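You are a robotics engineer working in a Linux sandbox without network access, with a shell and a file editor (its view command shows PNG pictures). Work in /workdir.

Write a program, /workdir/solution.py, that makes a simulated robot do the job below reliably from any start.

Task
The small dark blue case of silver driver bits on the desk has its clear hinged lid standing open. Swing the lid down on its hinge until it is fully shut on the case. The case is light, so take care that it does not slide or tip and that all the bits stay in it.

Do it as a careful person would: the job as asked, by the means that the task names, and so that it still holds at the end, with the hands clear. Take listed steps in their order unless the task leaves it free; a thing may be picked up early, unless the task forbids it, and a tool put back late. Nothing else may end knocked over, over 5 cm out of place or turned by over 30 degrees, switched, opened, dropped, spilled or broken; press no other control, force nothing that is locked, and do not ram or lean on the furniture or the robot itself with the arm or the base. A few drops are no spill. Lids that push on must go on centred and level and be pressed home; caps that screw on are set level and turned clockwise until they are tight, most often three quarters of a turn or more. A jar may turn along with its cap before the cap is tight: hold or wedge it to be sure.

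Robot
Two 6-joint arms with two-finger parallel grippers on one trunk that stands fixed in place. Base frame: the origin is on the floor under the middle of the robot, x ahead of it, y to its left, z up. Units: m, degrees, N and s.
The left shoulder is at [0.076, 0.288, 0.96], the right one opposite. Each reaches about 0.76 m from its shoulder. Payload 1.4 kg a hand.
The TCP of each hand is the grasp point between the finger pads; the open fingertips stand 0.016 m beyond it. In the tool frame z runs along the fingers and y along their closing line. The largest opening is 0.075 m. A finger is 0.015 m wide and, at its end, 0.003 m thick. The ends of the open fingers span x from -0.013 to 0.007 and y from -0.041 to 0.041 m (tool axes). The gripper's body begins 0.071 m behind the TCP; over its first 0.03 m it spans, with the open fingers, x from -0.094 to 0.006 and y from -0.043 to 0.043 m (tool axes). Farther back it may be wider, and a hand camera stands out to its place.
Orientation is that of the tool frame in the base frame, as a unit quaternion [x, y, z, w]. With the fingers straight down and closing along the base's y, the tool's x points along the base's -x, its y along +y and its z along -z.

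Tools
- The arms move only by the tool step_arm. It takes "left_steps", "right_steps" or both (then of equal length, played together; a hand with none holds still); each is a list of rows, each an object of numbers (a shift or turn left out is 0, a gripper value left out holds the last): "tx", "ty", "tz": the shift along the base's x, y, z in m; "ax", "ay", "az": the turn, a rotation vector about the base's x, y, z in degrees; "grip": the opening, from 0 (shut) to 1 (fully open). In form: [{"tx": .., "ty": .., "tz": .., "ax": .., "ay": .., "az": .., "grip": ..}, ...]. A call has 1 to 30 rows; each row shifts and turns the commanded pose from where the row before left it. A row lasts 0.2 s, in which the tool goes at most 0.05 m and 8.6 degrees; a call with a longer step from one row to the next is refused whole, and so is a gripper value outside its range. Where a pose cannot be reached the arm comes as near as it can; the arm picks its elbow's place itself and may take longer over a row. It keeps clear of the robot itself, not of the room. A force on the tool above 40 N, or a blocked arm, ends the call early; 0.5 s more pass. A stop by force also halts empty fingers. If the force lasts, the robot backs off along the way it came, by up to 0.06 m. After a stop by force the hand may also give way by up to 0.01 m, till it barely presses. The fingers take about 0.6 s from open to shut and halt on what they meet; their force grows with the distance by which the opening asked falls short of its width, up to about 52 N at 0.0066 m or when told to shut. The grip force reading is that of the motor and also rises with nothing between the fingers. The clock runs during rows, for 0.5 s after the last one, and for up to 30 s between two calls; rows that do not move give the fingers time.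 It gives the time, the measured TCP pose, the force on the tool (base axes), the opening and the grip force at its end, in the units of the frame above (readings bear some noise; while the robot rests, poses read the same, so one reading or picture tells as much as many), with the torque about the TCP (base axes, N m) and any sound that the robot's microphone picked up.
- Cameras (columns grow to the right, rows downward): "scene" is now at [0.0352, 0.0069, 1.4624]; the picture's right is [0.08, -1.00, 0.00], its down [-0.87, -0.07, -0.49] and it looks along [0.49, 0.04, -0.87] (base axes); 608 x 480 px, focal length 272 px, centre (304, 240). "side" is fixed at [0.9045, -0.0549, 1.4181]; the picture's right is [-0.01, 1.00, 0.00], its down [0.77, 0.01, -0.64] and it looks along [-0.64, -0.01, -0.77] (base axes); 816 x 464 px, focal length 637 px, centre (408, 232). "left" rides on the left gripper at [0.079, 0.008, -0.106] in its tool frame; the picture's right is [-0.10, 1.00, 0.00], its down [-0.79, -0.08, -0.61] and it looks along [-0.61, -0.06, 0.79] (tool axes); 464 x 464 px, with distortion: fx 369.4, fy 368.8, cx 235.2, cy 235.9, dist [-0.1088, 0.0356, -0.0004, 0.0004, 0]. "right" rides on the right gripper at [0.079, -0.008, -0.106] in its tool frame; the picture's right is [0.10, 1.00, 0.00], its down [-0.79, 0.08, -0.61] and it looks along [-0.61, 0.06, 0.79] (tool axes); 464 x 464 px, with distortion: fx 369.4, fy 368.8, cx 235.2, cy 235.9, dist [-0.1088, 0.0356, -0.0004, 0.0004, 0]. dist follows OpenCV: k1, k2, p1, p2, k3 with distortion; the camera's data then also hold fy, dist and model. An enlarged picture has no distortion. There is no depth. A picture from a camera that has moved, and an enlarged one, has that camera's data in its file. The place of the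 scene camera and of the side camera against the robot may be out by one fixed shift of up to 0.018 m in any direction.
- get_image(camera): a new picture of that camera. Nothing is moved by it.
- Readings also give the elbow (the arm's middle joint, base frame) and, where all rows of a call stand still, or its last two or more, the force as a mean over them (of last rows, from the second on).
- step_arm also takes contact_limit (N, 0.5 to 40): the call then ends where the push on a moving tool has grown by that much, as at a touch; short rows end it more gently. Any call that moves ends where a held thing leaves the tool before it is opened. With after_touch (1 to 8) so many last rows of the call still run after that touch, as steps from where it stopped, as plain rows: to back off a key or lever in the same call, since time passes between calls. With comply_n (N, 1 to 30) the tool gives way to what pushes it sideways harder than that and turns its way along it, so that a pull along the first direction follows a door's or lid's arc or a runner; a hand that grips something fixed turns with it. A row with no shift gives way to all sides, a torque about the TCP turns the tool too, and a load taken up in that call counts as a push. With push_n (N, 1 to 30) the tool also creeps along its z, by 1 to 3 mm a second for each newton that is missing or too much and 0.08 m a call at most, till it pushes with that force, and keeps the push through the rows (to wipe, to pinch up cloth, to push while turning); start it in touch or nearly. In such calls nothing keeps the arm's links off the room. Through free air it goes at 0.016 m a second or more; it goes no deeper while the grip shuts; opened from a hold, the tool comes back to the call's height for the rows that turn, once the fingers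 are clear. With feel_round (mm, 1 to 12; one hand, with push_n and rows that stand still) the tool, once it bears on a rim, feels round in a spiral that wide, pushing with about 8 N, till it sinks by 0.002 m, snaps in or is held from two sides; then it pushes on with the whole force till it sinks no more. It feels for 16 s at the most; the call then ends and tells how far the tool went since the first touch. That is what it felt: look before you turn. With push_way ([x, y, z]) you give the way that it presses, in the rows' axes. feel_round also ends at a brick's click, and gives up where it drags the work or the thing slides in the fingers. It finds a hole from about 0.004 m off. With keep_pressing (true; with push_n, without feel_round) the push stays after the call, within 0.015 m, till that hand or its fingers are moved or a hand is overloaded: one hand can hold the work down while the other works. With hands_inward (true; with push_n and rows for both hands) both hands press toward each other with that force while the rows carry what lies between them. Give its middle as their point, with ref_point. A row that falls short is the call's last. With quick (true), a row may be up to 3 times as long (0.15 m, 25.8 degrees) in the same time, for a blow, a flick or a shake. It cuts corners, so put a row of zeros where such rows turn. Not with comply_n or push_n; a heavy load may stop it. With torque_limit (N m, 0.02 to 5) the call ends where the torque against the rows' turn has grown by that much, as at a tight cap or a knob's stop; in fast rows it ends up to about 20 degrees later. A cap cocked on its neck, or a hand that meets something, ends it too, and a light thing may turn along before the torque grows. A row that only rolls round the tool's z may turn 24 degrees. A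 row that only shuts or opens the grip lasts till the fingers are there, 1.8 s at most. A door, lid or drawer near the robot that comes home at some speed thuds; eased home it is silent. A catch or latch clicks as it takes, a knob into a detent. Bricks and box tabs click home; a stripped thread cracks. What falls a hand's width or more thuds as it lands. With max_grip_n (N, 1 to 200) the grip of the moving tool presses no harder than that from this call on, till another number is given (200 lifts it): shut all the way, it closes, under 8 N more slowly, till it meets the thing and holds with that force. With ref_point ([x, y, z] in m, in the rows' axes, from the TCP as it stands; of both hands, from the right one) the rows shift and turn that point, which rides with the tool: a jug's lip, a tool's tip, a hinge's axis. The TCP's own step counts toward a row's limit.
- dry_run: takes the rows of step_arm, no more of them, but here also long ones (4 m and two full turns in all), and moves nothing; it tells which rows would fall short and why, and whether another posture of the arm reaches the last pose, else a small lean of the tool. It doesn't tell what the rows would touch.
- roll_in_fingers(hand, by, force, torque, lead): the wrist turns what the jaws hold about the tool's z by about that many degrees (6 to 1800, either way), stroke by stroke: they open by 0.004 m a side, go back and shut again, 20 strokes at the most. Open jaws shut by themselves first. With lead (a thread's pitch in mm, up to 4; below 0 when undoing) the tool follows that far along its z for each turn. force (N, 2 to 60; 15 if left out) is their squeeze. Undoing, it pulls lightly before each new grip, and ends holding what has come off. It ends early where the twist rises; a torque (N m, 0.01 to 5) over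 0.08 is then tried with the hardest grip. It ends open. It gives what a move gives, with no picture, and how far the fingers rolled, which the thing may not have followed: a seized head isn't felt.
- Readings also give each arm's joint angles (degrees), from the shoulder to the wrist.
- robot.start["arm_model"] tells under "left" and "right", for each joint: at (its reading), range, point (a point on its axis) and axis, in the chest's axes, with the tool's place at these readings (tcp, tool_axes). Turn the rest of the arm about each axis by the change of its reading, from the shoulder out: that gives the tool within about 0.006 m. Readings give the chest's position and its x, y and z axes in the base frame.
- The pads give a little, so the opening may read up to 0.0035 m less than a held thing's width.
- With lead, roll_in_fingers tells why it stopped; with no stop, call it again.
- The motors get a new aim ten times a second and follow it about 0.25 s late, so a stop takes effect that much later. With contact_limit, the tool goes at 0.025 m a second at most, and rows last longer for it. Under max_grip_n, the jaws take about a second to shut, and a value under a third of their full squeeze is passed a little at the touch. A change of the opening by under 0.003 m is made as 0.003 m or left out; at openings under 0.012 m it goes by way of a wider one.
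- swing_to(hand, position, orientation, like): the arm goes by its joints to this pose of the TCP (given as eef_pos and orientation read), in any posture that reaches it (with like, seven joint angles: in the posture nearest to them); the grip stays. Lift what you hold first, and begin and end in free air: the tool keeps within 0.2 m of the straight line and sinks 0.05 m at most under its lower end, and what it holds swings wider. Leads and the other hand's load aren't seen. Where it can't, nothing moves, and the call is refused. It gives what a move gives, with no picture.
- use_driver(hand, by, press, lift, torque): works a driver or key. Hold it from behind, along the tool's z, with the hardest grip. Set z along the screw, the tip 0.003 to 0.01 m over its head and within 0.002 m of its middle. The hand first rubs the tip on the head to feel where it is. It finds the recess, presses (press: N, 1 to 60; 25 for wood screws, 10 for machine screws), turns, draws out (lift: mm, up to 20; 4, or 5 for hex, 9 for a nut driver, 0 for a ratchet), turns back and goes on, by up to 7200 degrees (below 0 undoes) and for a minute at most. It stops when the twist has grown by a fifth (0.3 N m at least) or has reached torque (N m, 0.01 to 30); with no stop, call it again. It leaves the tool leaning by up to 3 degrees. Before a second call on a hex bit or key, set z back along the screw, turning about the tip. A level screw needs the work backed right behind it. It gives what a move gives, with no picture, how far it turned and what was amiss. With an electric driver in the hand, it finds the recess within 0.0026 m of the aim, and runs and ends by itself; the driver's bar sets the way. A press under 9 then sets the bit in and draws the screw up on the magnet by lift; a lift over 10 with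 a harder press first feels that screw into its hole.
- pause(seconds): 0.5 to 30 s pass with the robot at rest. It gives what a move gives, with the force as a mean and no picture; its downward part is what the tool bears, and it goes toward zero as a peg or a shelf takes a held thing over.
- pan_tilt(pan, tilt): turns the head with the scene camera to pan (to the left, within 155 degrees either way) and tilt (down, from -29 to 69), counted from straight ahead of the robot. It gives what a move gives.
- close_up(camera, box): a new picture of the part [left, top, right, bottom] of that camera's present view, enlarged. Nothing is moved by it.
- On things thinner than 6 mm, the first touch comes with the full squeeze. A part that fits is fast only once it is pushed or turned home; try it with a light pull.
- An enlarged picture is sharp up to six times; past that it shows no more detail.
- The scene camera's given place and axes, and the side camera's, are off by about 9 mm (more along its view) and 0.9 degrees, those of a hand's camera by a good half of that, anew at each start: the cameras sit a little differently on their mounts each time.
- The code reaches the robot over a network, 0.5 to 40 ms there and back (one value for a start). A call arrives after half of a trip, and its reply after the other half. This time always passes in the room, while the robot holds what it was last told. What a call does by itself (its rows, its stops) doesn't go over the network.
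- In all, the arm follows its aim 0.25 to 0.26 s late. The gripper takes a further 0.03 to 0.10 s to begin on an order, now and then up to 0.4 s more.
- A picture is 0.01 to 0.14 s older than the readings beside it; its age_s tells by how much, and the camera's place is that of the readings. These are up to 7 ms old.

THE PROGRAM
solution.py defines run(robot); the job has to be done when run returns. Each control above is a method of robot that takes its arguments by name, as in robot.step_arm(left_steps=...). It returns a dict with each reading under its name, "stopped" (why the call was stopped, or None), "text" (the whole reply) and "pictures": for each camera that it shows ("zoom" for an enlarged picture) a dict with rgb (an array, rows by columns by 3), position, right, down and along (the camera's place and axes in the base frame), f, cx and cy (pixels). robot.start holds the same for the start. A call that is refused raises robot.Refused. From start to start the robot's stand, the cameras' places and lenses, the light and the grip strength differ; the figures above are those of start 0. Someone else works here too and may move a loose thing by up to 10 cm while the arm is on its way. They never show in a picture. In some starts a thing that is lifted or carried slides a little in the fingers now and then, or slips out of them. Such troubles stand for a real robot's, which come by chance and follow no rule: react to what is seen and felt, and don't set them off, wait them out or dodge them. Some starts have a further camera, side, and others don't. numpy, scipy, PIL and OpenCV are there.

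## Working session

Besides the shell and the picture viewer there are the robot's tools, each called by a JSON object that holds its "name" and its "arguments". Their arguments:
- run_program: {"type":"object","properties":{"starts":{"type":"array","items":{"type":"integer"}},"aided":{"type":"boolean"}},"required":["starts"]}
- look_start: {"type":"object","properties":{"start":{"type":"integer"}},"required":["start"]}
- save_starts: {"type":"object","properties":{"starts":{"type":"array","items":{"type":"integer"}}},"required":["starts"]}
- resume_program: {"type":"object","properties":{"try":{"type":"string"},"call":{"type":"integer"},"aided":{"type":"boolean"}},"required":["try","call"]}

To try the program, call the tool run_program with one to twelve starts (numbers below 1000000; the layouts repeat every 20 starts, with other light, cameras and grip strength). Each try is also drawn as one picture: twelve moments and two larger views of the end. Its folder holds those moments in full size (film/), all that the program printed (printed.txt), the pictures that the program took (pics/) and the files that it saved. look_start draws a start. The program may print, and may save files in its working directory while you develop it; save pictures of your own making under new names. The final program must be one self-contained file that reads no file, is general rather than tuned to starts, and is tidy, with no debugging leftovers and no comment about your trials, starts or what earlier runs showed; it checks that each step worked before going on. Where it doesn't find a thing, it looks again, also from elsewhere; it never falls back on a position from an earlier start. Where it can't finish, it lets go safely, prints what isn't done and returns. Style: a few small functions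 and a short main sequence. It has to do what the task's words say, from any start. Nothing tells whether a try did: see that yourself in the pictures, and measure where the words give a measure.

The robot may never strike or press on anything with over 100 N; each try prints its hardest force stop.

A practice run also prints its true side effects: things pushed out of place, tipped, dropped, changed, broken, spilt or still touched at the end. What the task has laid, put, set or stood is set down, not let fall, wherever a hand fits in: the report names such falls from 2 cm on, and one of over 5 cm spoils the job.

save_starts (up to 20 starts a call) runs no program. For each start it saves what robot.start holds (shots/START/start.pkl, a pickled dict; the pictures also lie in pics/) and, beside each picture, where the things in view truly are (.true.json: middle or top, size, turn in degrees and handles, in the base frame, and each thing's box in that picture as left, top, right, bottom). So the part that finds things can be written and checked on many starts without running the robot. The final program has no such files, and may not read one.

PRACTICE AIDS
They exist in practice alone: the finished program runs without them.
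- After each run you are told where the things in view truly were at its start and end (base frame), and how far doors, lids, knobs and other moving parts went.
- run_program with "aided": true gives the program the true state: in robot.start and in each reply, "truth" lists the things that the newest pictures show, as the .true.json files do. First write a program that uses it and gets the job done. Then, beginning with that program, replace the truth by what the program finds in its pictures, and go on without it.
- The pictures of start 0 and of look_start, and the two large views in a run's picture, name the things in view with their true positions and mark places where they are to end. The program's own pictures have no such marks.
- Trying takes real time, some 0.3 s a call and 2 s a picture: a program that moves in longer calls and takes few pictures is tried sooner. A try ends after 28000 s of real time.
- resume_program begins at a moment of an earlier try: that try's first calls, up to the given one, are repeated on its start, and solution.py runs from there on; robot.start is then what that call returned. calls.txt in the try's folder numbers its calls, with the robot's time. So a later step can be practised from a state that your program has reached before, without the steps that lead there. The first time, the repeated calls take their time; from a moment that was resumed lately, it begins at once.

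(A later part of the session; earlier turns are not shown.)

{"name": "run_program", "arguments": {"starts": [0], "aided": true}}

```text
start 0: the program ran to its end; ended at 3 s after 10 calls; force stops 0; side effects: none; picture: runs/002_start0/film.png
truly, at the start (base frame, m): driver bit case lid middle [0.631, -0.062, 0.808], turned to 75.0 degrees (shut 0.0, open 100.0); heat shrink sleeve middle [0.545, 0.133, 0.752], turned -88.0 degrees; heat shrink sleeve middle [0.553, 0.063, 0.752], turned -114.0 degrees; heat shrink sleeve middle [0.565, 0.136, 0.752], turned -92.0 degrees; heat shrink sleeve middle [0.573, 0.066, 0.752], turned -118.0 degrees; heat shrink sleeve middle [0.585, 0.139, 0.752], turned -96.0 degrees; heat shrink sleeve middle [0.593, 0.069, 0.752], turned -122.0 degrees; purple cordless drill chuck middle [0.548, -0.387, 0.943], turned to -0.0 degrees (shut 0.0, open 360.0); size one driver bit middle [0.591, -0.021, 0.756], turned 13.0 degrees; heat shrink sleeve middle [0.605, 0.142, 0.752], turned -100.0 degrees; heat shrink sleeve middle [0.613, 0.072, 0.752], turned -126.0 degrees; size two driver bit middle [0.596, -0.031, 0.756], turned 14.0 degrees; black test lead middle [0.622, 0.097, 0.752]; size three driver bit middle [0.6, -0.041, 0.756], turned 15.0 degrees; size four driver bit middle [0.599, -0.053, 0.756], turned 13.0 degrees; size seven driver bit middle [0.607, -0.085, 0.756], turned 13.0 degrees
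truly, at the end (base frame, m): driver bit case lid middle [0.631, -0.062, 0.808], turned to 75.0 degrees (shut 0.0, open 100.0); size four driver bit middle [0.599, -0.053, 0.756], turned 13.0 degrees; size seven driver bit middle [0.607, -0.085, 0.756], turned 13.0 degrees; size five driver bit middle [0.604, -0.063, 0.756], turned 14.0 degrees; driver bit case middle [0.605, -0.068, 0.76], turned -76.0 degrees; size six driver bit middle [0.608, -0.073, 0.756], turned 15.0 degrees; size two driver bit middle [0.596, -0.031, 0.756], turned 14.0 degrees; size three driver bit middle [0.6, -0.041, 0.756], turned 15.0 degrees; size eight driver bit middle [0.612, -0.095, 0.756], turned 14.0 degrees; size one driver bit middle [0.591, -0.021, 0.756], turned 13.0 degrees; size ten driver bit middle [0.615, -0.116, 0.756], turned 13.0 degrees; size nine driver bit middle [0.616, -0.105, 0.756], turned 15.0 degrees; heat shrink sleeve middle [0.553, 0.063, 0.752], turned -114.0 degrees; heat shrink sleeve middle [0.573, 0.066, 0.752], turned -118.0 degrees; heat shrink sleeve middle [0.593, 0.069, 0.752], turned -122.0 degrees; black tape roll middle [0.614, -0.286, 0.765], turned 180.0 degrees
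truly, parts that move: driver bit case lid turns from 0 (shut) to 100 (open) degrees: 75 at the start, 75 to 75 on the way, 75 at the end; purple cordless drill chuck turns from 0 (shut) to 360 (open) degrees: -0 at the start, -0 to -0 on the way, -0 at the end
0066]), 'down': array([0.7858, 0.0688, 0.6147]), 'along': array([ 0.6116,  0.062 , -0.7888]), 'f': 906.8, 'cx': 147.4, 'cy': -52.1, 'age_s': 0.02, 'rgb': (464, 464, 3)}
left hand would fall short: row 1, 2, 3 (row 1: joint 4 at its end (1 is at the shoulder); short by 0.267 m and 0.0 degrees; no clear posture reaches the last pose from here)
right hand would fall short: row 1, 2, 3 (row 1: joint 4 at its end (1 is at the shoulder); short by 0.211 m and 0.0 degrees; no clear posture reaches the last pose from here; it does with the tool turned by [21.0, -21.0, 0.0] degrees about the base axes)
time_s: 2.3
left_eef_pos: [0.3246, 0.1616, 0.9549]
left_orientation: [0.001, 1.0, -0.002, -0.001]
left_force: [1.9, -1.6, 0.4]
left_torque: [0.07, 0.0, 0.04]
left_opening: 0.075
left_grip_force: 0.1
left_joint angles: [24.0, 14.7, 0.0, 93.7, 71.7, 89.7, 23.9]
left_elbow: [0.139, 0.2647, 1.2151]
right_eef_pos: [0.4468, -0.1027, 0.9377]
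right_orientation: [-0.073, 0.997, 0.006, 0.01]
right_force: [-6.9, -3.7, -1.8]
right_torque: [-0.04, -0.04, -0.02]
right_opening: 0.075
right_grip_force: 0.0
right_joint angles: [25.2, 50.5, 0.0, 41.6, 86.6, 89.8, 16.8]
right_elbow: [0.262, -0.2049, 1.1283]
right hand out of reach, approached as far as the arm can: row 8 (row 8: joint 4 at its end (1 is at the shoulder); short by 0.015 m and 1.0 degrees)
left joints allow a turn about the tool's z of: [150.0, -90.0]
right joints allow a turn about the tool's z of: [100.0, -140.0]
chest position: [0.0, 0.0001, 0.96]
chest axes: [[1.0, 0.0, 0.0], [0.0, 1.0, 0.0], [0.0, 0.0, 1.0]]
head pan, tilt: [4.8, 60.4] dict_keys([])
time_s: 3.4
left_eef_pos: [0.3247, 0.1615, 0.9548]
left_orientation: [0.001, 1.0, -0.003, -0.001]
left_force: [4.4, -1.3, 1.4]
left_mean force: [4.02, -2.49, 0.83]
left_torque: [0.07, 0.01, 0.02]
left_opening: 0.075
left_grip_force: 0.0
left_joint angles: [24.0, 14.7, 0.0, 93.7, 71.6, 89.7, 24.0]
left_elbow: [0.139, 0.2647, 1.2151]
right_eef_pos: [0.4519, -0.101, 0.9367]
right_orientation: [-0.073, 0.997, 0.008, 0.014]
right_force: [-6.4, -2.4, -2.4]
right_mean force: [-5.83, -2.49, -2.0]
right_torque: [0.07, -0.15, -0.01]
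right_opening: 0.0
right_grip_force: 39.7
right_joint angles: [25.2, 51.7, 0.0, 39.5, 86.9, 89.8, 16.8]
right_elbow: [0.266, -0.2031, 1.1239]
right joints allow a turn about the tool's z of: [100.0, -140.0]
chest position: [0.0, 0.0001, 0.96]
chest axes: [[1.0, 0.0, 0.0], [0.0, 1.0, 0.0], [0.0, 0.0, 1.0]]
head pan, tilt: [4.8, 60.4] dict_keys([])
taken
```

```bash
cd /workdir; ls -R runs/002_start0; cat runs/002_start0/calls.txt; head -c 3000 runs/002_start0/printed.txt; grep -n "zoom\|position" runs/002_start0/printed.txt | cut -c1-400; ls runs
```

```text
runs/002_start0:
calls.txt
film
film.png
pics
printed.txt
solution.py

runs/002_start0/film:
00_0s.png
01_0s.png
02_0s.png
03_3s.png
04_3s.png
05_3s.png
06_3s.png
07_3s.png
08_3s.png
09_3s.png
10_3s.png
11_3s.png

runs/002_start0/pics:
000_left.json
000_left.png
000_right.json
000_right.png
000_scene.json
000_scene.png
000_side.json
000_side.png
001_zoom.json
001_zoom.png
002_zoom.json
002_zoom.png
003_zoom.json
003_zoom.png
008_right.json
008_right.png
009_scene.json
009_scene.png
010_side.json
010_side.png
1 0.1 s close_up
2 0.1 s close_up
3 0.1 s close_up
4 0.1 s dry_run
5 0.1 s dry_run
6 2.3 s step_arm
7 3.4 s step_arm
8 3.4 s get_image
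9 3.5 s get_image
10 3.5 s get_image
dict_keys(['stopped', 'text', 'time_s', 'left_eef_pos', 'left_orientation', 'left_force', 'left_torque', 'left_opening', 'left_grip_force', 'left_joint angles', 'left_elbow', 'right_eef_pos', 'right_orientation', 'right_force', 'right_torque', 'right_opening', 'right_grip_force', 'right_joint angles', 'right_elbow', 'chest position', 'chest axes', 'head pan, tilt', 'truth', 'pictures', 'arm_model'])
[{'name': 'driver bit case lid', 'centre': [0.631, -0.062, 0.808], 'handles': [[0.621, -0.064, 0.845]], 'moves': 'turns', 'axis': [-0.24, 0.97, 0.0], 'pivot': [0.64, -0.06, 0.772], 'now': 75.0, 'shut_open': [0.0, 100.0]}, {'name': 'heat shrink sleeve', 'centre': [0.545, 0.133, 0.752], 'size': [0.048, 0.008, 0.004], 'yaw': -88.0, 'tilt': 0, 'foot_top_z': [0.75, 0.754]}, {'name': 'heat shrink sleeve', 'centre': [0.553, 0.063, 0.752], 'size': [0.048, 0.008, 0.004], 'yaw': -114.0, 'tilt': 0, 'foot_top_z': [0.75, 0.754]}, {'name': 'heat shrink sleeve', 'centre': [0.565, 0.136, 0.752], 'size': [0.048, 0.008, 0.004], 'yaw': -92.0, 'tilt': 0, 'foot_top_z': [0.75, 0.754]}, {'name': 'heat shrink sleeve', 'centre': [0.573, 0.066, 0.752], 'size': [0.048, 0.008, 0.004], 'yaw': -118.0, 'tilt': 0, 'foot_top_z': [0.75, 0.754]}, {'name': 'heat shrink sleeve', 'centre': [0.585, 0.139, 0.752], 'size': [0.048, 0.008, 0.004], 'yaw': -96.0, 'tilt': 0, 'foot_top_z': [0.75, 0.754]}, {'name': 'heat shrink sleeve', 'centre': [0.593, 0.069, 0.752], 'size': [0.048, 0.008, 0.004], 'yaw': -122.0, 'tilt': 0, 'foot_top_z': [0.75, 0.754]}, {'name': 'purple cordless drill chuck', 'centre': [0.548, -0.387, 0.943], 'moves': 'turns', 'axis': [-0.09, 1.0, 0.0], 'pivot': [0.549, -0.403, 0.943], 'now': -0.0, 'shut_open': [0.0, 360.0]}, {'name': 'size one driver bit', 'centre': [0.591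, -0.021, 0.756], 'size': [0.05, 0.007, 0.006], 'yaw': 13.0, 'tilt': 0, 'foot_top_z': [0.753, 0.759]}, {'name': 'heat shrink sleeve', 'centre': [0.605, 0.142, 0.752], 'size': [0.048, 0.008, 0.004], 'yaw': -100.0, 'tilt': 0, 'foot_top_z': [0.75, 0.754]}, {'name': 'heat shrink sleeve', 'centre': [0.613, 0.072, 0.752], 'size': [0.048, 0.008, 0.004], 'yaw': -126.0, 'tilt': 0, 'foot_top_z': [0.75, 0.754]}, {'name': 'size two driver bit', 'centre': [0.596, -0.031, 0.756], 'size': [0.05, 0.007, 0.006], 'yaw': 14.0, 'tilt': 0, 'foot_top_z': [0.753, 0.759]}, {'name': 'black test lead', 'centre': [0.622, 0.097, 0.752], 'corners': [[0.88, 0.08, 0.752], [0.88, 0.08, 0.752], [0.503, 0.181, 0.752], [0.478, 0.083, 0.752]], 'top_z': 0.752}, {'name': 'size three driver bit', 'centre': [0.6, -0.041, 0.756], 'size': [0.05, 0.007, 0.006], 'yaw': 15.0, 'tilt': 0, 'foot_top_z': [0.753, 0.759]}, {'name': 'size four driver bit', 'centre': [0.599, -0.053, 0.756], 'size': [0.05, 0.007, 0.006], 'yaw': 13.0, 'tilt': 0, 'foot_top_z': [0.753, 0.759]}, {'name': 'size seven driver bit', 'centre': [0.607, -0.085, 0.756], 'size': [0.05, 0.007, 0.006], 'yaw': 13.0, 'tilt': 0, 'foot_top_z': [0.753, 0.759]}]
5.33 times; it has an f, cx and cy of it1:dict_keys(['stopped', 'text', 'time_s', 'left_eef_pos', 'left_orientation', 'left_force', 'left_torque', 'left_opening', 'left_grip_force', 'left_joint angles', 'left_elbow', 'right_eef_pos', 'right_orientation', 'right_force', 'right_torque', 'right_opening', 'right_grip_force', 'right_joint angles', 'right_elbow', 'chest position', 'chest axes', 'head pan, tilt', 'truth', 'pictures', 'arm_mode
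4:{'position': array([0.0352, 0.0069, 1.4624]), 'right': array([ 0.084 , -0.9965,  0.    ]), 'down': array([-0.8663, -0.0731, -0.4942]), 'along': array([ 0.4924,  0.0415, -0.8694]), 'f': 1448.3, 'cx': 101.3, 'cy': 506.7, 'age_s': 0.048, 'rgb': (480, 608, 3)}
6:{'position': array([ 0.9045, -0.0549,  1.4181]), 'right': array([-0.0106,  0.9999,  0.    ]), 'down': array([ 0.7678,  0.0081, -0.6407]), 'along': array([-0.6406, -0.0068, -0.7678]), 'f': 1803.4, 'cx': 436.3, 'cy': -192.4, 'age_s': 0.03, 'rgb': (464, 816, 3)}
8:{'position': array([ 0.2244, -0.1474,  1.0632]), 'right': array([-0.0924,  0.9957,  0.0066]), 'down': array([0.7858, 0.0688, 0.6147]), 'along': array([ 0.6116,  0.062 , -0.7888]), 'f': 906.8, 'cx': 147.4, 'cy': -52.1, 'age_s': 0.02, 'rgb': (464, 464, 3)}
31:chest position: [0.0, 0.0001, 0.96]
54:chest position: [0.0, 0.0001, 0.96]
002_start0
```

View /workdir/runs/002_start0/film.png

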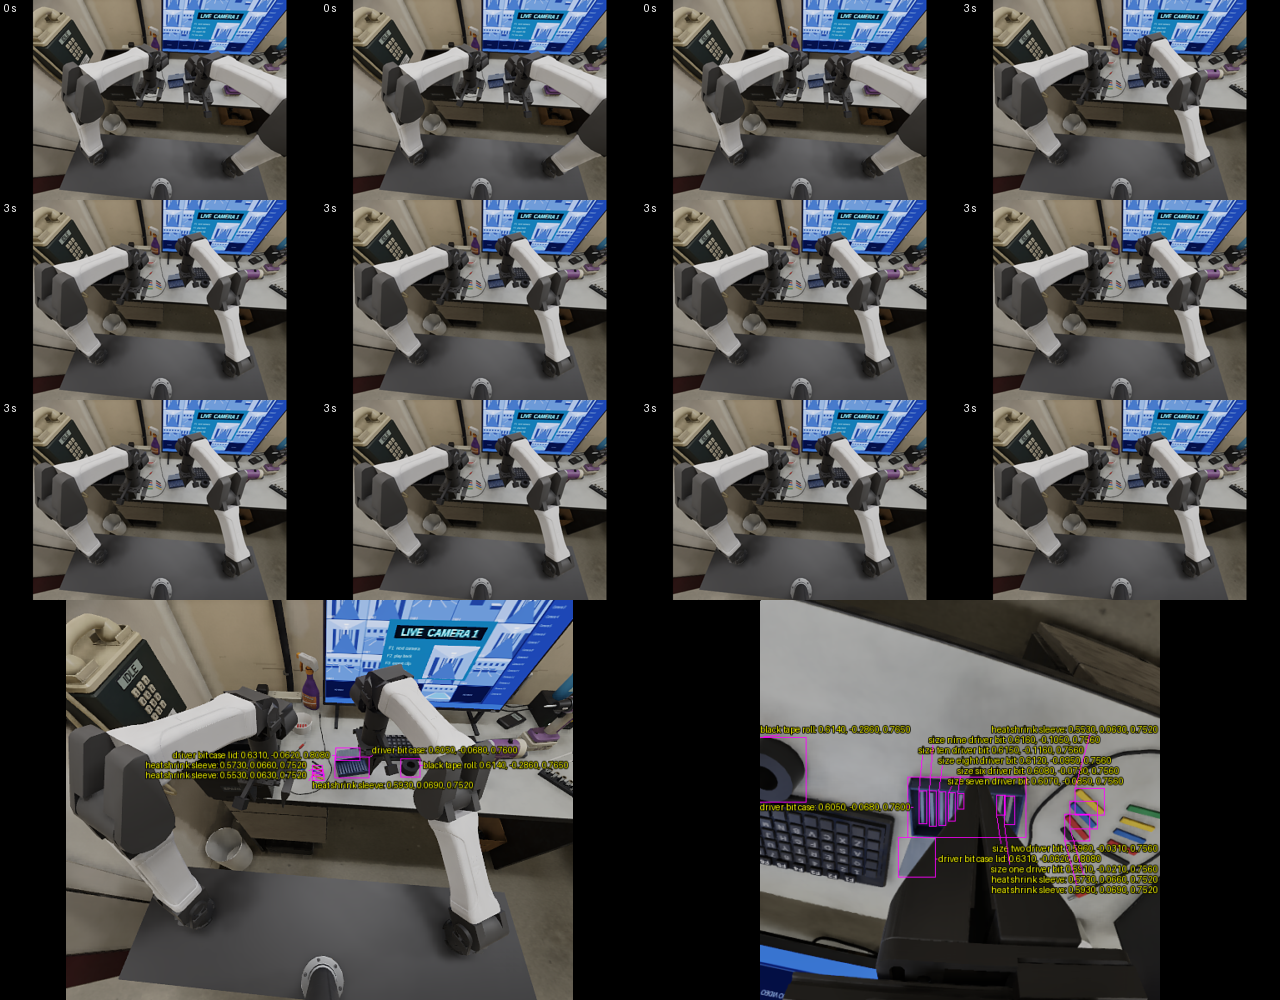

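View /workdir/runs/002_start0/pics/001_zoom.png

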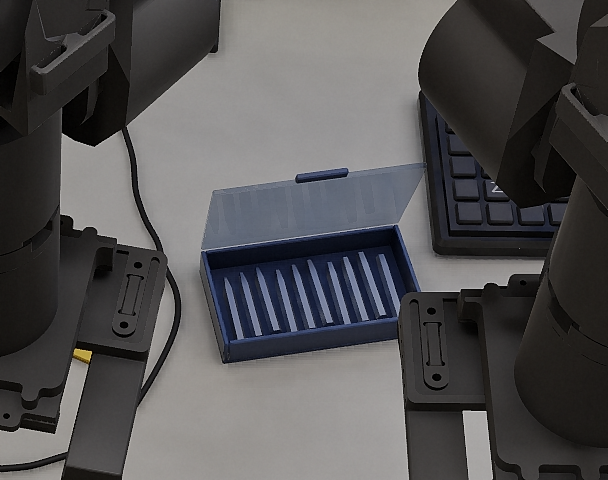

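View /workdir/runs/002_start0/pics/002_zoom.png

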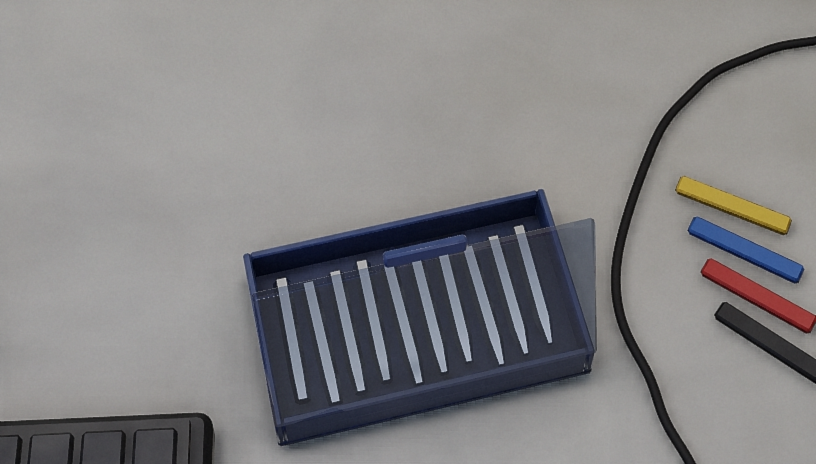

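View /workdir/runs/002_start0/pics/003_zoom.png

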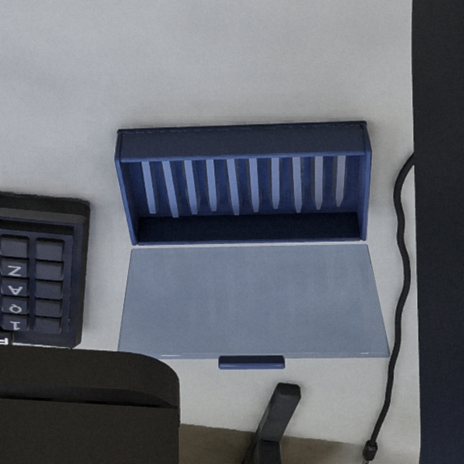

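View /workdir/runs/002_start0/pics/010_side.png

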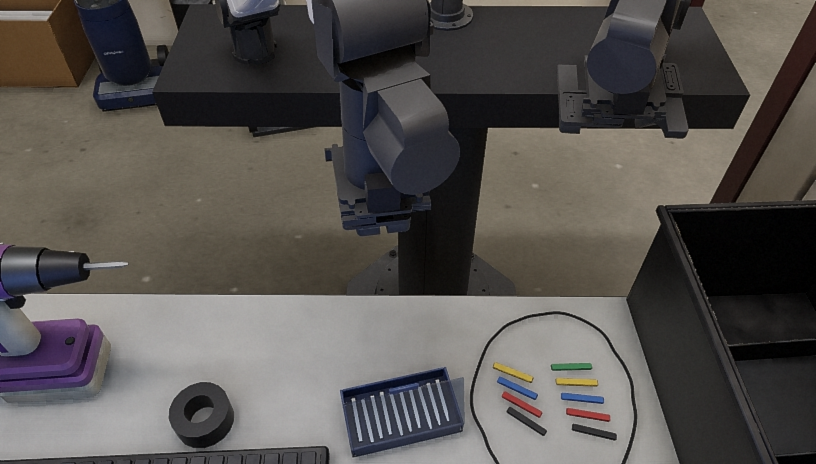

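```bash
cd /workdir; python3 - <<'E'
import json,glob,pickle
for s in range(20):
    d=pickle.load(open(f'shots/{s}/start.pkl','rb'))
    p=d['pictures']['side']; print(s,p['position'],p['along'],p['f'],d['pictures']['left']['f'], d['pictures']['left']['rgb'].shape)
seen=set()
for f in glob.glob('shots/*/pics/*.true.json'):
    for t in json.load(open(f))['things']:
        if t['name'] not in seen:
            seen.add(t['name']); print(f,t)
E
```

```text
0 [ 0.9045 -0.0549  1.4181] [-0.6406 -0.0068 -0.7678] 637.4 369.4 (464, 464, 3)
1 [ 0.7903 -0.2708  1.382 ] [-0.5789  0.4052 -0.7076] 637.4 369.4 (464, 464, 3)
2 [0.7879 0.3572 1.3137] [-0.5874 -0.5244 -0.6164] 637.4 369.4 (464, 464, 3)
3 [0.7675 0.3782 1.3642] [-0.4216 -0.6052 -0.6753] 637.4 369.4 (464, 464, 3)
4 [0.8591 0.3004 1.3322] [-0.6097 -0.4787 -0.6317] 637.4 369.4 (464, 464, 3)
5 [0.84   0.0841 1.4242] [-0.6212 -0.0938 -0.778 ] 637.4 369.4 (464, 464, 3)
6 [0.868  0.0039 1.4011] [-0.6633 -0.0333 -0.7476] 637.4 369.4 (464, 464, 3)
7 [0.21   0.4321 1.2976] [ 0.4016 -0.7427 -0.5359] 637.4 369.4 (464, 464, 3)
8 [0.8459 0.3154 1.3091] [-0.6031 -0.5157 -0.6085] 637.4 369.4 (464, 464, 3)
9 [ 0.8045 -0.3314  1.281 ] [-0.576   0.5708 -0.5852] 637.4 369.4 (464, 464, 3)
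10 [0.8192 0.2093 1.3815] [-0.6234 -0.2903 -0.726 ] 637.4 369.4 (464, 464, 3)
11 [0.6925 0.4967 1.2795] [-0.3887 -0.7464 -0.5402] 637.4 369.4 (464, 464, 3)
12 [0.8145 0.0695 1.4472] [-0.5844 -0.0719 -0.8083] 637.4 369.4 (464, 464, 3)
13 [0.8609 0.0239 1.4072] [-0.6522 -0.0635 -0.7553] 637.4 369.4 (464, 464, 3)
14 [0.27   0.4777 1.2957] [ 0.3118 -0.8018 -0.5098] 637.4 369.4 (464, 464, 3)
15 [ 0.2174 -0.4698  1.3382] [ 0.3204  0.7471 -0.5824] 637.4 369.4 (464, 464, 3)
16 [ 0.8205 -0.2885  1.4027] [-0.5556  0.3687 -0.7452] 637.4 369.4 (464, 464, 3)
17 [0.7741 0.2019 1.4408] [-0.5109 -0.341  -0.7891] 637.4 369.4 (464, 464, 3)
18 [ 0.2108 -0.4294  1.3379] [ 0.4128  0.6882 -0.5966] 637.4 369.4 (464, 464, 3)
19 [0.9202 0.1186 1.4078] [-0.6644 -0.1135 -0.7387] 637.4 369.4 (464, 464, 3)
shots/3/pics/000_side.true.json {'name': 'driver bit case lid', 'centre': [0.631, -0.012, 0.808], 'handles': [[0.621, -0.014, 0.845]], 'moves': 'turns', 'axis': [-0.24, 0.97, 0.0], 'pivot': [0.64, -0.01, 0.772], 'now': 75.0, 'shut_open': [0.0, 100.0], 'box': [251, 319, 336, 430]}
shots/3/pics/000_side.true.json {'name': 'purple cordless drill chuck', 'centre': [0.548, -0.337, 0.943], 'moves': 'turns', 'axis': [-0.09, 1.0, 0.0], 'pivot': [0.549, -0.353, 0.943], 'now': -0.0, 'shut_open': [0.0, 360.0], 'box': [199, 84, 243, 122]}
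shots/3/pics/000_side.true.json {'name': 'size seven driver bit', 'centre': [0.607, -0.035, 0.756], 'size': [0.05, 0.007, 0.006], 'yaw': 13.0, 'tilt': 0, 'foot_top_z': [0.753, 0.759], 'box': [287, 361, 324, 392]}
shots/3/pics/000_side.true.json {'name': 'size ten driver bit', 'centre': [0.615, -0.066, 0.756], 'size': [0.05, 0.007, 0.006], 'yaw': 13.0, 'tilt': 0, 'foot_top_z': [0.753, 0.759], 'box': [268, 346, 305, 377]}
shots/3/pics/000_side.true.json {'name': 'purple cordless drill trigger', 'centre': [0.554, -0.404, 0.901], 'handles': [[0.553, -0.396, 0.9]], 'moves': 'slides', 'axis': [0.09, -1.0, 0.0], 'now': -0.0, 'shut_open': [0.0, 0.008], 'box': [194, 104, 209, 119]}
shots/3/pics/000_side.true.json {'name': 'size eight driver bit', 'centre': [0.612, -0.045, 0.756], 'size': [0.05, 0.007, 0.006], 'yaw': 14.0, 'tilt': 0, 'foot_top_z': [0.753, 0.759], 'box': [280, 357, 316, 389]}
shots/3/pics/000_side.true.json {'name': 'size four driver bit', 'centre': [0.599, -0.003, 0.756], 'size': [0.05, 0.007, 0.006], 'yaw': 13.0, 'tilt': 0, 'foot_top_z': [0.753, 0.759], 'box': [307, 377, 344, 409]}
shots/3/pics/000_side.true.json {'name': 'size five driver bit', 'centre': [0.604, -0.013, 0.756], 'size': [0.05, 0.007, 0.006], 'yaw': 14.0, 'tilt': 0, 'foot_top_z': [0.753, 0.759], 'box': [299, 373, 335, 405]}
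shots/3/pics/000_side.true.json {'name': 'size nine driver bit', 'centre': [0.616, -0.055, 0.756], 'size': [0.05, 0.007, 0.006], 'yaw': 15.0, 'tilt': 0, 'foot_top_z': [0.753, 0.759], 'box': [272, 353, 308, 385]}
shots/3/pics/000_side.true.json {'name': 'size six driver bit', 'centre': [0.608, -0.023, 0.756], 'size': [0.05, 0.007, 0.006], 'yaw': 15.0, 'tilt': 0, 'foot_top_z': [0.753, 0.759], 'box': [291, 369, 328, 401]}
shots/3/pics/000_side.true.json {'name': 'driver bit case', 'centre': [0.605, -0.018, 0.76], 'size': [0.124, 0.072, 0.02], 'yaw': -76.0, 'tilt': 0, 'foot_top_z': [0.75, 0.77], 'box': [252, 331, 376, 444]}
shots/3/pics/000_side.true.json {'name': 'size two driver bit', 'centre': [0.596, 0.019, 0.756], 'size': [0.05, 0.007, 0.006], 'yaw': 14.0, 'tilt': 0, 'foot_top_z': [0.753, 0.759], 'box': [320, 389, 356, 422]}
shots/3/pics/000_side.true.json {'name': 'size three driver bit', 'centre': [0.6, 0.009, 0.756], 'size': [0.05, 0.007, 0.006], 'yaw': 15.0, 'tilt': 0, 'foot_top_z': [0.753, 0.759], 'box': [312, 385, 348, 418]}
shots/3/pics/000_side.true.json {'name': 'size one driver bit', 'centre': [0.591, 0.029, 0.756], 'size': [0.05, 0.007, 0.006], 'yaw': 13.0, 'tilt': 0, 'foot_top_z': [0.753, 0.759], 'box': [328, 394, 364, 427]}
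shots/3/pics/000_side.true.json {'name': 'black tape roll', 'centre': [0.614, -0.236, 0.765], 'size': [0.062, 0.062, 0.03], 'yaw': 180.0, 'tilt': 0, 'foot_top_z': [0.75, 0.78], 'box': [201, 244, 254, 295]}
shots/3/pics/000_side.true.json {'name': 'purple cordless drill', 'centre': [0.555, -0.422, 0.883], 'size': [0.066, 0.135, 0.175], 'yaw': -175.0, 'tilt': 180, 'foot_top_z': [0.795, 0.97], 'box': [147, 38, 244, 187]}
shots/5/pics/000_side.true.json {'name': 'heat shrink sleeve', 'centre': [0.503, 0.163, 0.752], 'size': [0.048, 0.008, 0.004], 'yaw': -114.0, 'tilt': 0, 'foot_top_z': [0.75, 0.754], 'box': [506, 381, 547, 408]}
shots/9/pics/000_side.true.json {'name': 'black test lead', 'centre': [0.572, 0.197, 0.752], 'corners': [[0.83, 0.18, 0.752], [0.83, 0.18, 0.752], [0.453, 0.281, 0.752], [0.428, 0.183, 0.752]], 'top_z': 0.752, 'box': [480, 253, 786, 464]}
shots/2/pics/000_side.true.json {'name': 'purple cordless drill direction switch', 'centre': [0.507, -0.444, 0.975], 'handles': [[0.507, -0.442, 0.98]], 'moves': 'turns', 'axis': [-1.0, -0.09, 0.0], 'pivot': [0.508, -0.447, 0.967], 'now': 20.0, 'shut_open': [-20.0, 20.0], 'box': [67, 60, 80, 73]}
shots/2/pics/000_side.true.json {'name': 'drill battery pack', 'centre': [0.505, -0.419, 0.772], 'size': [0.074, 0.107, 0.045], 'yaw': -175.0, 'tilt': 180, 'foot_top_z': [0.75, 0.795], 'box': [83, 190, 174, 241]}
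```

```bash
cd /workdir; cat > kin.py <<'E'
import pickle,numpy as np
from scipy.spatial.transform import Rotation as R
from scipy.optimize import least_squares
d=pickle.load(open('/workdir/shots/0/start.pkl','rb'))
def fk(hand,q,pts=False):
    m=d['arm_model'][hand]
    Rm=np.eye(3);t=np.zeros(3);P=[]
    for i in range(7):
        a=np.array(m['axis'][i]);p=np.array(m['point'][i])
        P.append(Rm@p+t+[0,0,.96])
        if not a.any(): continue
        r=R.from_rotvec(a/np.linalg.norm(a)*np.radians(q[i]-m['at'][i])).as_matrix()
        t=t+Rm@(p-r@p);Rm=Rm@r
    out=Rm@m['tcp']+t+[0,0,.96],Rm@np.array(m['tool_axes']).T
    return out+(P,) if pts else out
def ik(hand,p,Rt):
    m=d['arm_model'][hand];rg=np.array(m['range']);rg[2]=[-1e-3,1e-3]
    def res(q):
        a,b=fk(hand,q)
        return np.r_[(a-p)*1000,R.from_matrix(b@Rt.T).as_rotvec()*200]
    s=least_squares(res,m['at'],bounds=rg.T)
    return s.x,np.linalg.norm(s.fun)
def tool(yaw,th):
    y,t=np.radians([yaw,th]);f=np.array([np.cos(y),np.sin(y),0]);l=np.array([-f[1],f[0],0]);u=np.array([0,0,1.])
    z=f*np.sin(t)-u*np.cos(t)
    return np.c_[np.cross(l,z),l,z]
if __name__=='__main__':
    np.set_printoptions(precision=1,suppress=True)
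    print(fk('right',[25.2, 51.7, 0.0, 39.5, 86.9, 89.8, 16.8])[0]*1000)
    for piv in([.64,-.06,.772],[.64,-.01,.772],[.59,.04,.772],[.59,-.01,.772],[.54,-.06,.772],[.72,-.01,.772]):
      for hand in ('right','left'):
        for name,off in(('above',[-.01,0,.095]),('edge',[-.02,0,.073]),('shut',[-.06,0,.012])):
            ok=[]
            for th in range(10,85,5):
                Rt=tool(14,th);p=np.array(piv)+R.from_euler('z',14,degrees=True).apply(off)
                q,e=ik(hand,p,Rt)
                if e<.5: ok.append((th,q))
            print(piv,hand,name,[o[0] for o in ok],ok[0][1] if ok else '')
E
python3 kin.py
```

```text
[ 451.8 -100.9  937.1]
[0.64, -0.06, 0.772] right above [45, 50, 55, 60, 65, 70, 75, 80] [24.  53.7  0.  60.9 20.8 97.1  7.1]
[0.64, -0.06, 0.772] right edge [40, 45, 50, 55, 60, 65, 70, 75, 80] [23.9 56.7  0.  57.8 25.9 96.4  7.7]
[0.64, -0.06, 0.772] right shut [25, 30, 35, 40, 45, 50, 55, 60, 65, 70, 75, 80] [23.9 65.2  0.  50.  40.  94.2  9. ]
[0.64, -0.06, 0.772] left above [80] [ 43.7  71.4   0.   51.3 -14.5 146.3  15.3]
[0.64, -0.06, 0.772] left edge [75, 80] [ 43.9  72.    0.   49.7  -5.  144.9  22.4]
[0.64, -0.06, 0.772] left shut [70, 75, 80] [ 46.7  73.8   0.   55.2  -2.3 145.   31.3]
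[0.64, -0.01, 0.772] right above [50, 55, 60, 65, 70, 75, 80] [ 29.1  56.3   0.   59.1  15.7 101.5   9.8]
[0.64, -0.01, 0.772] right edge [45, 50, 55, 60, 65, 70, 75, 80] [ 29.   59.    0.   56.1  20.9 100.5  10.7]
[0.64, -0.01, 0.772] right shut [35, 40, 45, 50, 55, 60, 65, 70, 75, 80] [29.4 61.4  0.  60.7 23.8 98.7 12.7]
[0.64, -0.01, 0.772] left above [65, 70, 75, 80] [ 37.9  63.2   0.   53.8  10.1 135.5  28.3]
[0.64, -0.01, 0.772] left edge [60, 65, 70, 75, 80] [ 37.9  65.1   0.   51.   16.8 132.9  32.5]
[0.64, -0.01, 0.772] left shut [50, 55, 60, 65, 70, 75, 80] [ 39.3  68.3   0.   52.3  23.9 127.9  40.7]
[0.59, 0.04, 0.772] right above [45, 50, 55, 60, 65, 70, 75, 80] [ 36.   56.2   0.   56.   25.  105.3  15.9]
[0.59, 0.04, 0.772] right edge [40, 45, 50, 55, 60, 65, 70, 75, 80] [ 35.8  59.3   0.   52.7  30.1 103.8  17.1]
[0.59, 0.04, 0.772] right shut [30, 35, 40, 45, 50, 55, 60, 65, 70, 75, 80] [ 36.3  62.2   0.   57.2  32.5 100.9  19.6]
[0.59, 0.04, 0.772] left above [40, 45, 50, 55, 60, 65, 70, 75, 80] [ 31.9  56.5   0.   51.6  41.5 117.5  38.3]
[0.59, 0.04, 0.772] left edge [40, 45, 50, 55, 60, 65, 70, 75, 80] [ 32.7  55.4   0.   58.6  36.1 117.9  39.1]
[0.59, 0.04, 0.772] left shut [25, 30, 35, 40, 45, 50, 55, 60, 65, 70, 75, 80] [ 32.5  63.2   0.   53.2  45.8 107.8  43.7]
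[0.59, -0.01, 0.772] right above [40, 45, 50, 55, 60, 65, 70, 75, 80] [ 31.   52.3   0.   60.8  28.1 100.8  13.2]
[0.59, -0.01, 0.772] right edge [35, 40, 45, 50, 55, 60, 65, 70, 75, 80] [30.9 55.6  0.  57.6 33.  99.6 14. ]
[0.59, -0.01, 0.772] right shut [20, 25, 30, 35, 40, 45, 50, 55, 60, 65, 70, 75, 80] [30.7 64.8  0.  49.8 46.1 95.7 15.8]
[0.59, -0.01, 0.772] left above [50, 55, 60, 65, 70, 75, 80] [ 38.4  59.1   0.   51.   33.7 127.4  39.8]
[0.59, -0.01, 0.772] left edge [50, 55, 60, 65, 70, 75, 80] [ 39.3  58.6   0.   57.   28.9 127.9  40.7]
[0.59, -0.01, 0.772] left shut [35, 40, 45, 50, 55, 60, 65, 70, 75, 80] [ 39.3  65.5   0.   51.   40.7 117.4  47.7]
[0.54, -0.06, 0.772] right above [20, 25, 30, 35, 40, 45, 50, 55, 60, 65, 70, 75, 80] [27.2 54.3  0.  50.8 55.3 94.5 12.4]
[0.54, -0.06, 0.772] right edge [20, 25, 30, 35, 40, 45, 50, 55, 60, 65, 70, 75, 80] [27.4 51.9  0.  60.2 48.4 94.6 12.7]
[0.54, -0.06, 0.772] right shut [10, 15, 20, 25, 30, 35, 40, 45, 50, 55, 60, 65, 70, 75] [27.7 56.4  0.  65.3 48.6 92.4 13.5]
[0.54, -0.06, 0.772] left above [50, 55, 60, 65, 70, 75, 80] [ 45.9  59.8   0.   49.   40.3 131.5  47.9]
[0.54, -0.06, 0.772] left edge [50, 55, 60, 65, 70, 75, 80] [ 46.8  59.4   0.   54.5  35.9 132.   49. ]
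[0.54, -0.06, 0.772] left shut [35, 40, 45, 50, 55, 60, 65, 70, 75, 80] [ 46.9  66.2   0.   49.2  45.7 120.1  55.7]
[0.72, -0.01, 0.772] right above [70, 75, 80] [ 26.3  66.5   0.   54.5 -10.5 101.5   4.3]
[0.72, -0.01, 0.772] right edge [65, 70, 75, 80] [ 26.3  67.4   0.   53.6  -5.5 101.1   5.3]
[0.72, -0.01, 0.772] right shut [50, 55, 60, 65, 70, 75, 80] [26.4 70.1  0.  51.6  9.  99.5  8.1]
[0.72, -0.01, 0.772] left above [] 
[0.72, -0.01, 0.772] left edge [] 
[0.72, -0.01, 0.772] left shut [80] [ 38.8  83.1   0.   47.8 -24.6 141.6  12.9]
```

```bash
cd /workdir; python3 - <<'E'
from kin import *
np.set_printoptions(precision=3,suppress=True)
for th in range(25,60,5):
    Rt=tool(14,th);p=np.array([.63,-.062,.867])
    q,e=ik('right',p,Rt);print(th,q,e)
    print(np.array(fk('right',q,True)[2])[[1,3,4,5,6]].ravel())
E
```

```text
25 [23.122 71.443  0.    21.354 56.752 93.771  8.04 ] 25.6390922458988
[ 0.078 -0.292  0.96   0.309 -0.194  1.044  0.536 -0.097  1.092  0.602
 -0.069  1.048  0.588 -0.077  0.998]
30 [23.353 69.207  0.    26.182 51.896 94.596  7.942] 13.536478850752223
[ 0.078 -0.292  0.96   0.305 -0.194  1.054  0.534 -0.095  1.091  0.601
 -0.066  1.05   0.589 -0.074  0.999]
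35 [23.585 64.665  0.    35.963 43.723 95.443  7.799] 4.499396317562031
[ 0.078 -0.292  0.96   0.297 -0.197  1.073  0.528 -0.096  1.087  0.597
 -0.066  1.05   0.587 -0.073  0.998]
40 [23.819 58.791  0.    48.958 32.522 96.283  7.542] 0.6279626691542372
[ 0.078 -0.292  0.96   0.285 -0.201  1.097  0.515 -0.099  1.079  0.586
 -0.068  1.048  0.58  -0.074  0.995]
45 [24.061 53.711  0.    60.989 20.742 97.093  7.154] 0.012174243675674955
[ 0.078 -0.292  0.96   0.273 -0.205  1.116  0.499 -0.104  1.068  0.572
 -0.071  1.043  0.57  -0.077  0.991]
50 [24.304 50.075  0.    70.706  9.68  97.873  6.669] 7.132572214652601e-05
[ 0.078 -0.292  0.96   0.263 -0.208  1.129  0.483 -0.109  1.056  0.557
 -0.075  1.038  0.56  -0.079  0.985]
55 [24.544 47.615  0.    78.668 -0.822 98.618  6.097] 7.57393068863445e-05
[ 0.078 -0.292  0.96   0.256 -0.211  1.138  0.468 -0.114  1.041  0.543
 -0.079  1.031  0.55  -0.082  0.978]
```

```bash
cd /workdir; python3 - <<'E'
import re
s=open('kin.py').read()
s=s.replace("rg[2]=[-1e-3,1e-3]","rg[2]=[-100,100]").replace("bounds=rg.T)","bounds=rg.T,max_nfev=300)")
open('kin.py','w').write(s)
E
python3 kin.py | sed 's/, [0-9, ]*\] \[/..] [/'
```

```text
[ 451.8 -100.9  937.1]
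[0.64, -0.06, 0.772] right above [35..] [23.5 69.9 10.4 25.1 50.4 95.4  7.8]
[0.64, -0.06, 0.772] right edge [35..] [ 23.7  63.1 -54.7  43.5  38.8  95.5   8. ]
[0.64, -0.06, 0.772] right shut [20..] [ 23.6  75.7 -16.1  28.   56.5  93.3   9.1]
[0.64, -0.06, 0.772] left above [70..] [ 42.5  74.6 -54.5  34.7  14.1 141.6  27.3]
[0.64, -0.06, 0.772] left edge [65..] [ 42.5  78.2  -7.4  28.1  23.9 139.1  32.6]
[0.64, -0.06, 0.772] left shut [55..] [ 44.1  81.5 -53.4  27.9  33.6 134.1  42.7]
[0.64, -0.01, 0.772] right above [40..] [ 28.4  72.8 -58.   21.5  46.7  99.2  11.1]
[0.64, -0.01, 0.772] right edge [40..] [28.6 65.  -0.7 41.7 34.1 99.3 11.3]
[0.64, -0.01, 0.772] right shut [25..] [ 28.6  77.7 -72.5  25.1  53.   96.1  13.3]
[0.64, -0.01, 0.772] left above [55..] [ 36.3  72.6 -62.1  27.9  37.1 129.   34.6]
[0.64, -0.01, 0.772] left edge [50..] [ 36.1  80.6  59.6  13.8  48.1 126.   37.5]
[0.64, -0.01, 0.772] left shut [40..] [ 37.2  79.2  53.7  25.5  47.5 120.1  43.6]
[0.59, 0.04, 0.772] right above [40..] [ 35.4  62.3 -99.   41.9  37.9 103.6  16.8]
[0.59, 0.04, 0.772] right edge [35..] [ 35.3  66.7  99.1  36.2  44.  102.   17.7]
[0.59, 0.04, 0.772] right shut [25..] [ 35.7  68.5 -10.4  43.3  44.7  99.   19.9]
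[0.59, 0.04, 0.772] left above [35..] [ 30.9  62.6 -77.   38.1  52.9 113.9  39.2]
[0.59, 0.04, 0.772] left edge [30..] [ 30.6  66.6  99.   33.9  57.2 110.5  40.5]
[0.59, 0.04, 0.772] left shut [15..] [ 30.2  81.1 100.   16.4  71.7 100.4  43.2]
[0.59, -0.01, 0.772] right above [30..] [30.1 69.2 99.  24.5 57.3 98.  14.1]
[0.59, -0.01, 0.772] right edge [30..] [30.4 62.2 -0.9 43.3 45.6 98.1 14.3]
[0.59, -0.01, 0.772] right shut [15..] [30.3 75.1 99.  28.7 61.8 94.2 15.8]
[0.59, -0.01, 0.772] left above [45..] [ 37.4  64.2 -61.9  38.7  45.1 123.5  41.5]
[0.59, -0.01, 0.772] left edge [40..] [  37.1   67.9 -100.    34.4   50.   120.    43.5]
[0.59, -0.01, 0.772] left shut [25..] [ 36.9  81.5   0.2  16.5  65.6 109.1  48.1]
[0.54, -0.06, 0.772] right above [15..] [26.8 64.4 55.6 31.  69.9 93.3 12.4]
[0.54, -0.06, 0.772] right edge [10..] [ 26.7  71.9 -54.7  21.1  77.3  92.2  12.5]
[0.54, -0.06, 0.772] right shut [10..] [ 27.7  56.4 -99.   65.3  48.6  92.4  13.5]
[0.54, -0.06, 0.772] left above [45..] [ 44.8  64.4  56.1  37.7  50.5 127.2  49.4]
[0.54, -0.06, 0.772] left edge [40..] [ 44.5  67.6  45.9  34.3  54.4 123.2  51.3]
[0.54, -0.06, 0.772] left shut [25..] [ 44.2  77.4  -7.4  24.5  64.2 111.1  55.6]
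[0.72, -0.01, 0.772] right above [60..] [ 25.9  75.2 -55.9  28.9  16.4 100.3   6. ]
[0.72, -0.01, 0.772] right edge [55..] [ 25.9  80.3 -61.7  20.   25.2  99.7   6.9]
[0.72, -0.01, 0.772] right shut [45..] [26.2 75.9 33.9 36.6 23.1 98.6  8.7]
[0.72, -0.01, 0.772] left above [] 
[0.72, -0.01, 0.772] left edge [80] [ 35.8  85.5  40.4  28.3  -8.5 138.8  11.6]
[0.72, -0.01, 0.772] left shut [65..] [ 37.   86.9 -84.1  25.   14.6 134.7  27.5]
```

```bash
cd /workdir; cat > solution.py <<'E'
import numpy as np, cv2, pickle
from scipy.spatial.transform import Rotation as R
np.set_printoptions(precision=4,suppress=True,linewidth=200)
UP=np.array([0,0,1.])
def tool(yaw,th):
    y,t=np.radians([yaw,th]);f=np.array([np.cos(y),np.sin(y),0]);l=np.array([-f[1],f[0],0])
    z=f*np.sin(t)-UP*np.cos(t)
    return R.from_matrix(np.c_[np.cross(l,z),l,z])
class Arm:
    def __init__(s,robot,hand):
        s.robot,s.hand=robot,hand
        s.p=np.array(robot.start[hand+'_eef_pos']);s.r=R.from_quat(robot.start[hand+'_orientation'])
    def move(s,p,r,step=.025,turn=5,grip=None,**kw):
        d=p-s.p;w=(r*s.r.inv()).as_rotvec(degrees=True)
        n=int(np.ceil(max(np.linalg.norm(d)/step,np.linalg.norm(w)/turn,1)))
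        row=dict(zip(('tx','ty','tz','ax','ay','az'),map(float,np.r_[d,w]/n)))
        if grip is not None: row['grip']=grip
        o=s.robot.step_arm(**{s.hand+'_steps':[row]*n},**kw)
        s.p,s.r=p,r
        h=s.hand
        print('t',o['time_s'],'cmd',p,'err',np.array(o[h+'_eef_pos'])-p,'rot',(R.from_quat(o[h+'_orientation'])*r.inv()).as_rotvec(degrees=True).round(1),'F',o[h+'_force'],o['stopped'],[l for l in o['text'].split('\n') if 'sound' in l or 'reach' in l or 'click' in l])
        return o
def truth(o):
    t={x['name']:x for x in o['truth']}
    l=t.get('driver bit case lid',{})
    print('   lid',l.get('now'),l.get('pivot'),l.get('axis'),l.get('handles'))
def run(robot):
    s=robot.start
    lid=[t for t in s['truth'] if 'case lid' in t['name']][0]
    piv=np.array(lid['pivot']);yaw=np.degrees(np.arctan2(-lid['axis'][0],lid['axis'][1]))
    F=R.from_euler('z',yaw,degrees=True)
    th=45;T=tool(yaw,th)
    A=Arm(robot,'right');B=Arm(robot,'left')
    B.move(np.array([.45,.20,.93]),tool(-55,35))
    def at(f,z): return piv+F.apply([f,0,z])-T.apply([.007,0,.016])
    log=[]
    def snap(o,cams):
        for c in cams:
            i=robot.get_image(camera=c); log.append((o,i))
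        truth(i)
    o=A.move(at(-.16,.13),T);snap(o,['right','left','scene'])
    o=A.move(at(-.10,.10),T,grip=0);snap(o,['right'])
    o=A.move(at(.0,.10),T);snap(o,['right'])
    L=.075;sv=.018;dirn=np.array([np.sin(np.radians(th)),-np.cos(np.radians(th))])
    for a in (88,75,65,55,45,35,25,15,8,3,0,-3):
        e=np.array([-np.cos(np.radians(a)),np.sin(np.radians(a))])
        tip=L*e+sv*dirn if a>90-th else (L-sv)*e
        o=A.move(at(*tip),T,step=.004);print('a',a);snap(o,['right','left','side'])
    o=A.move(at(-.07,.05),T);snap(o,['right'])
    o=A.move(at(-.16,.08),T,grip=1);snap(o,['right','left'])
    pickle.dump(log,open('log.pkl','wb'))
E
```

```text
(no output)
```

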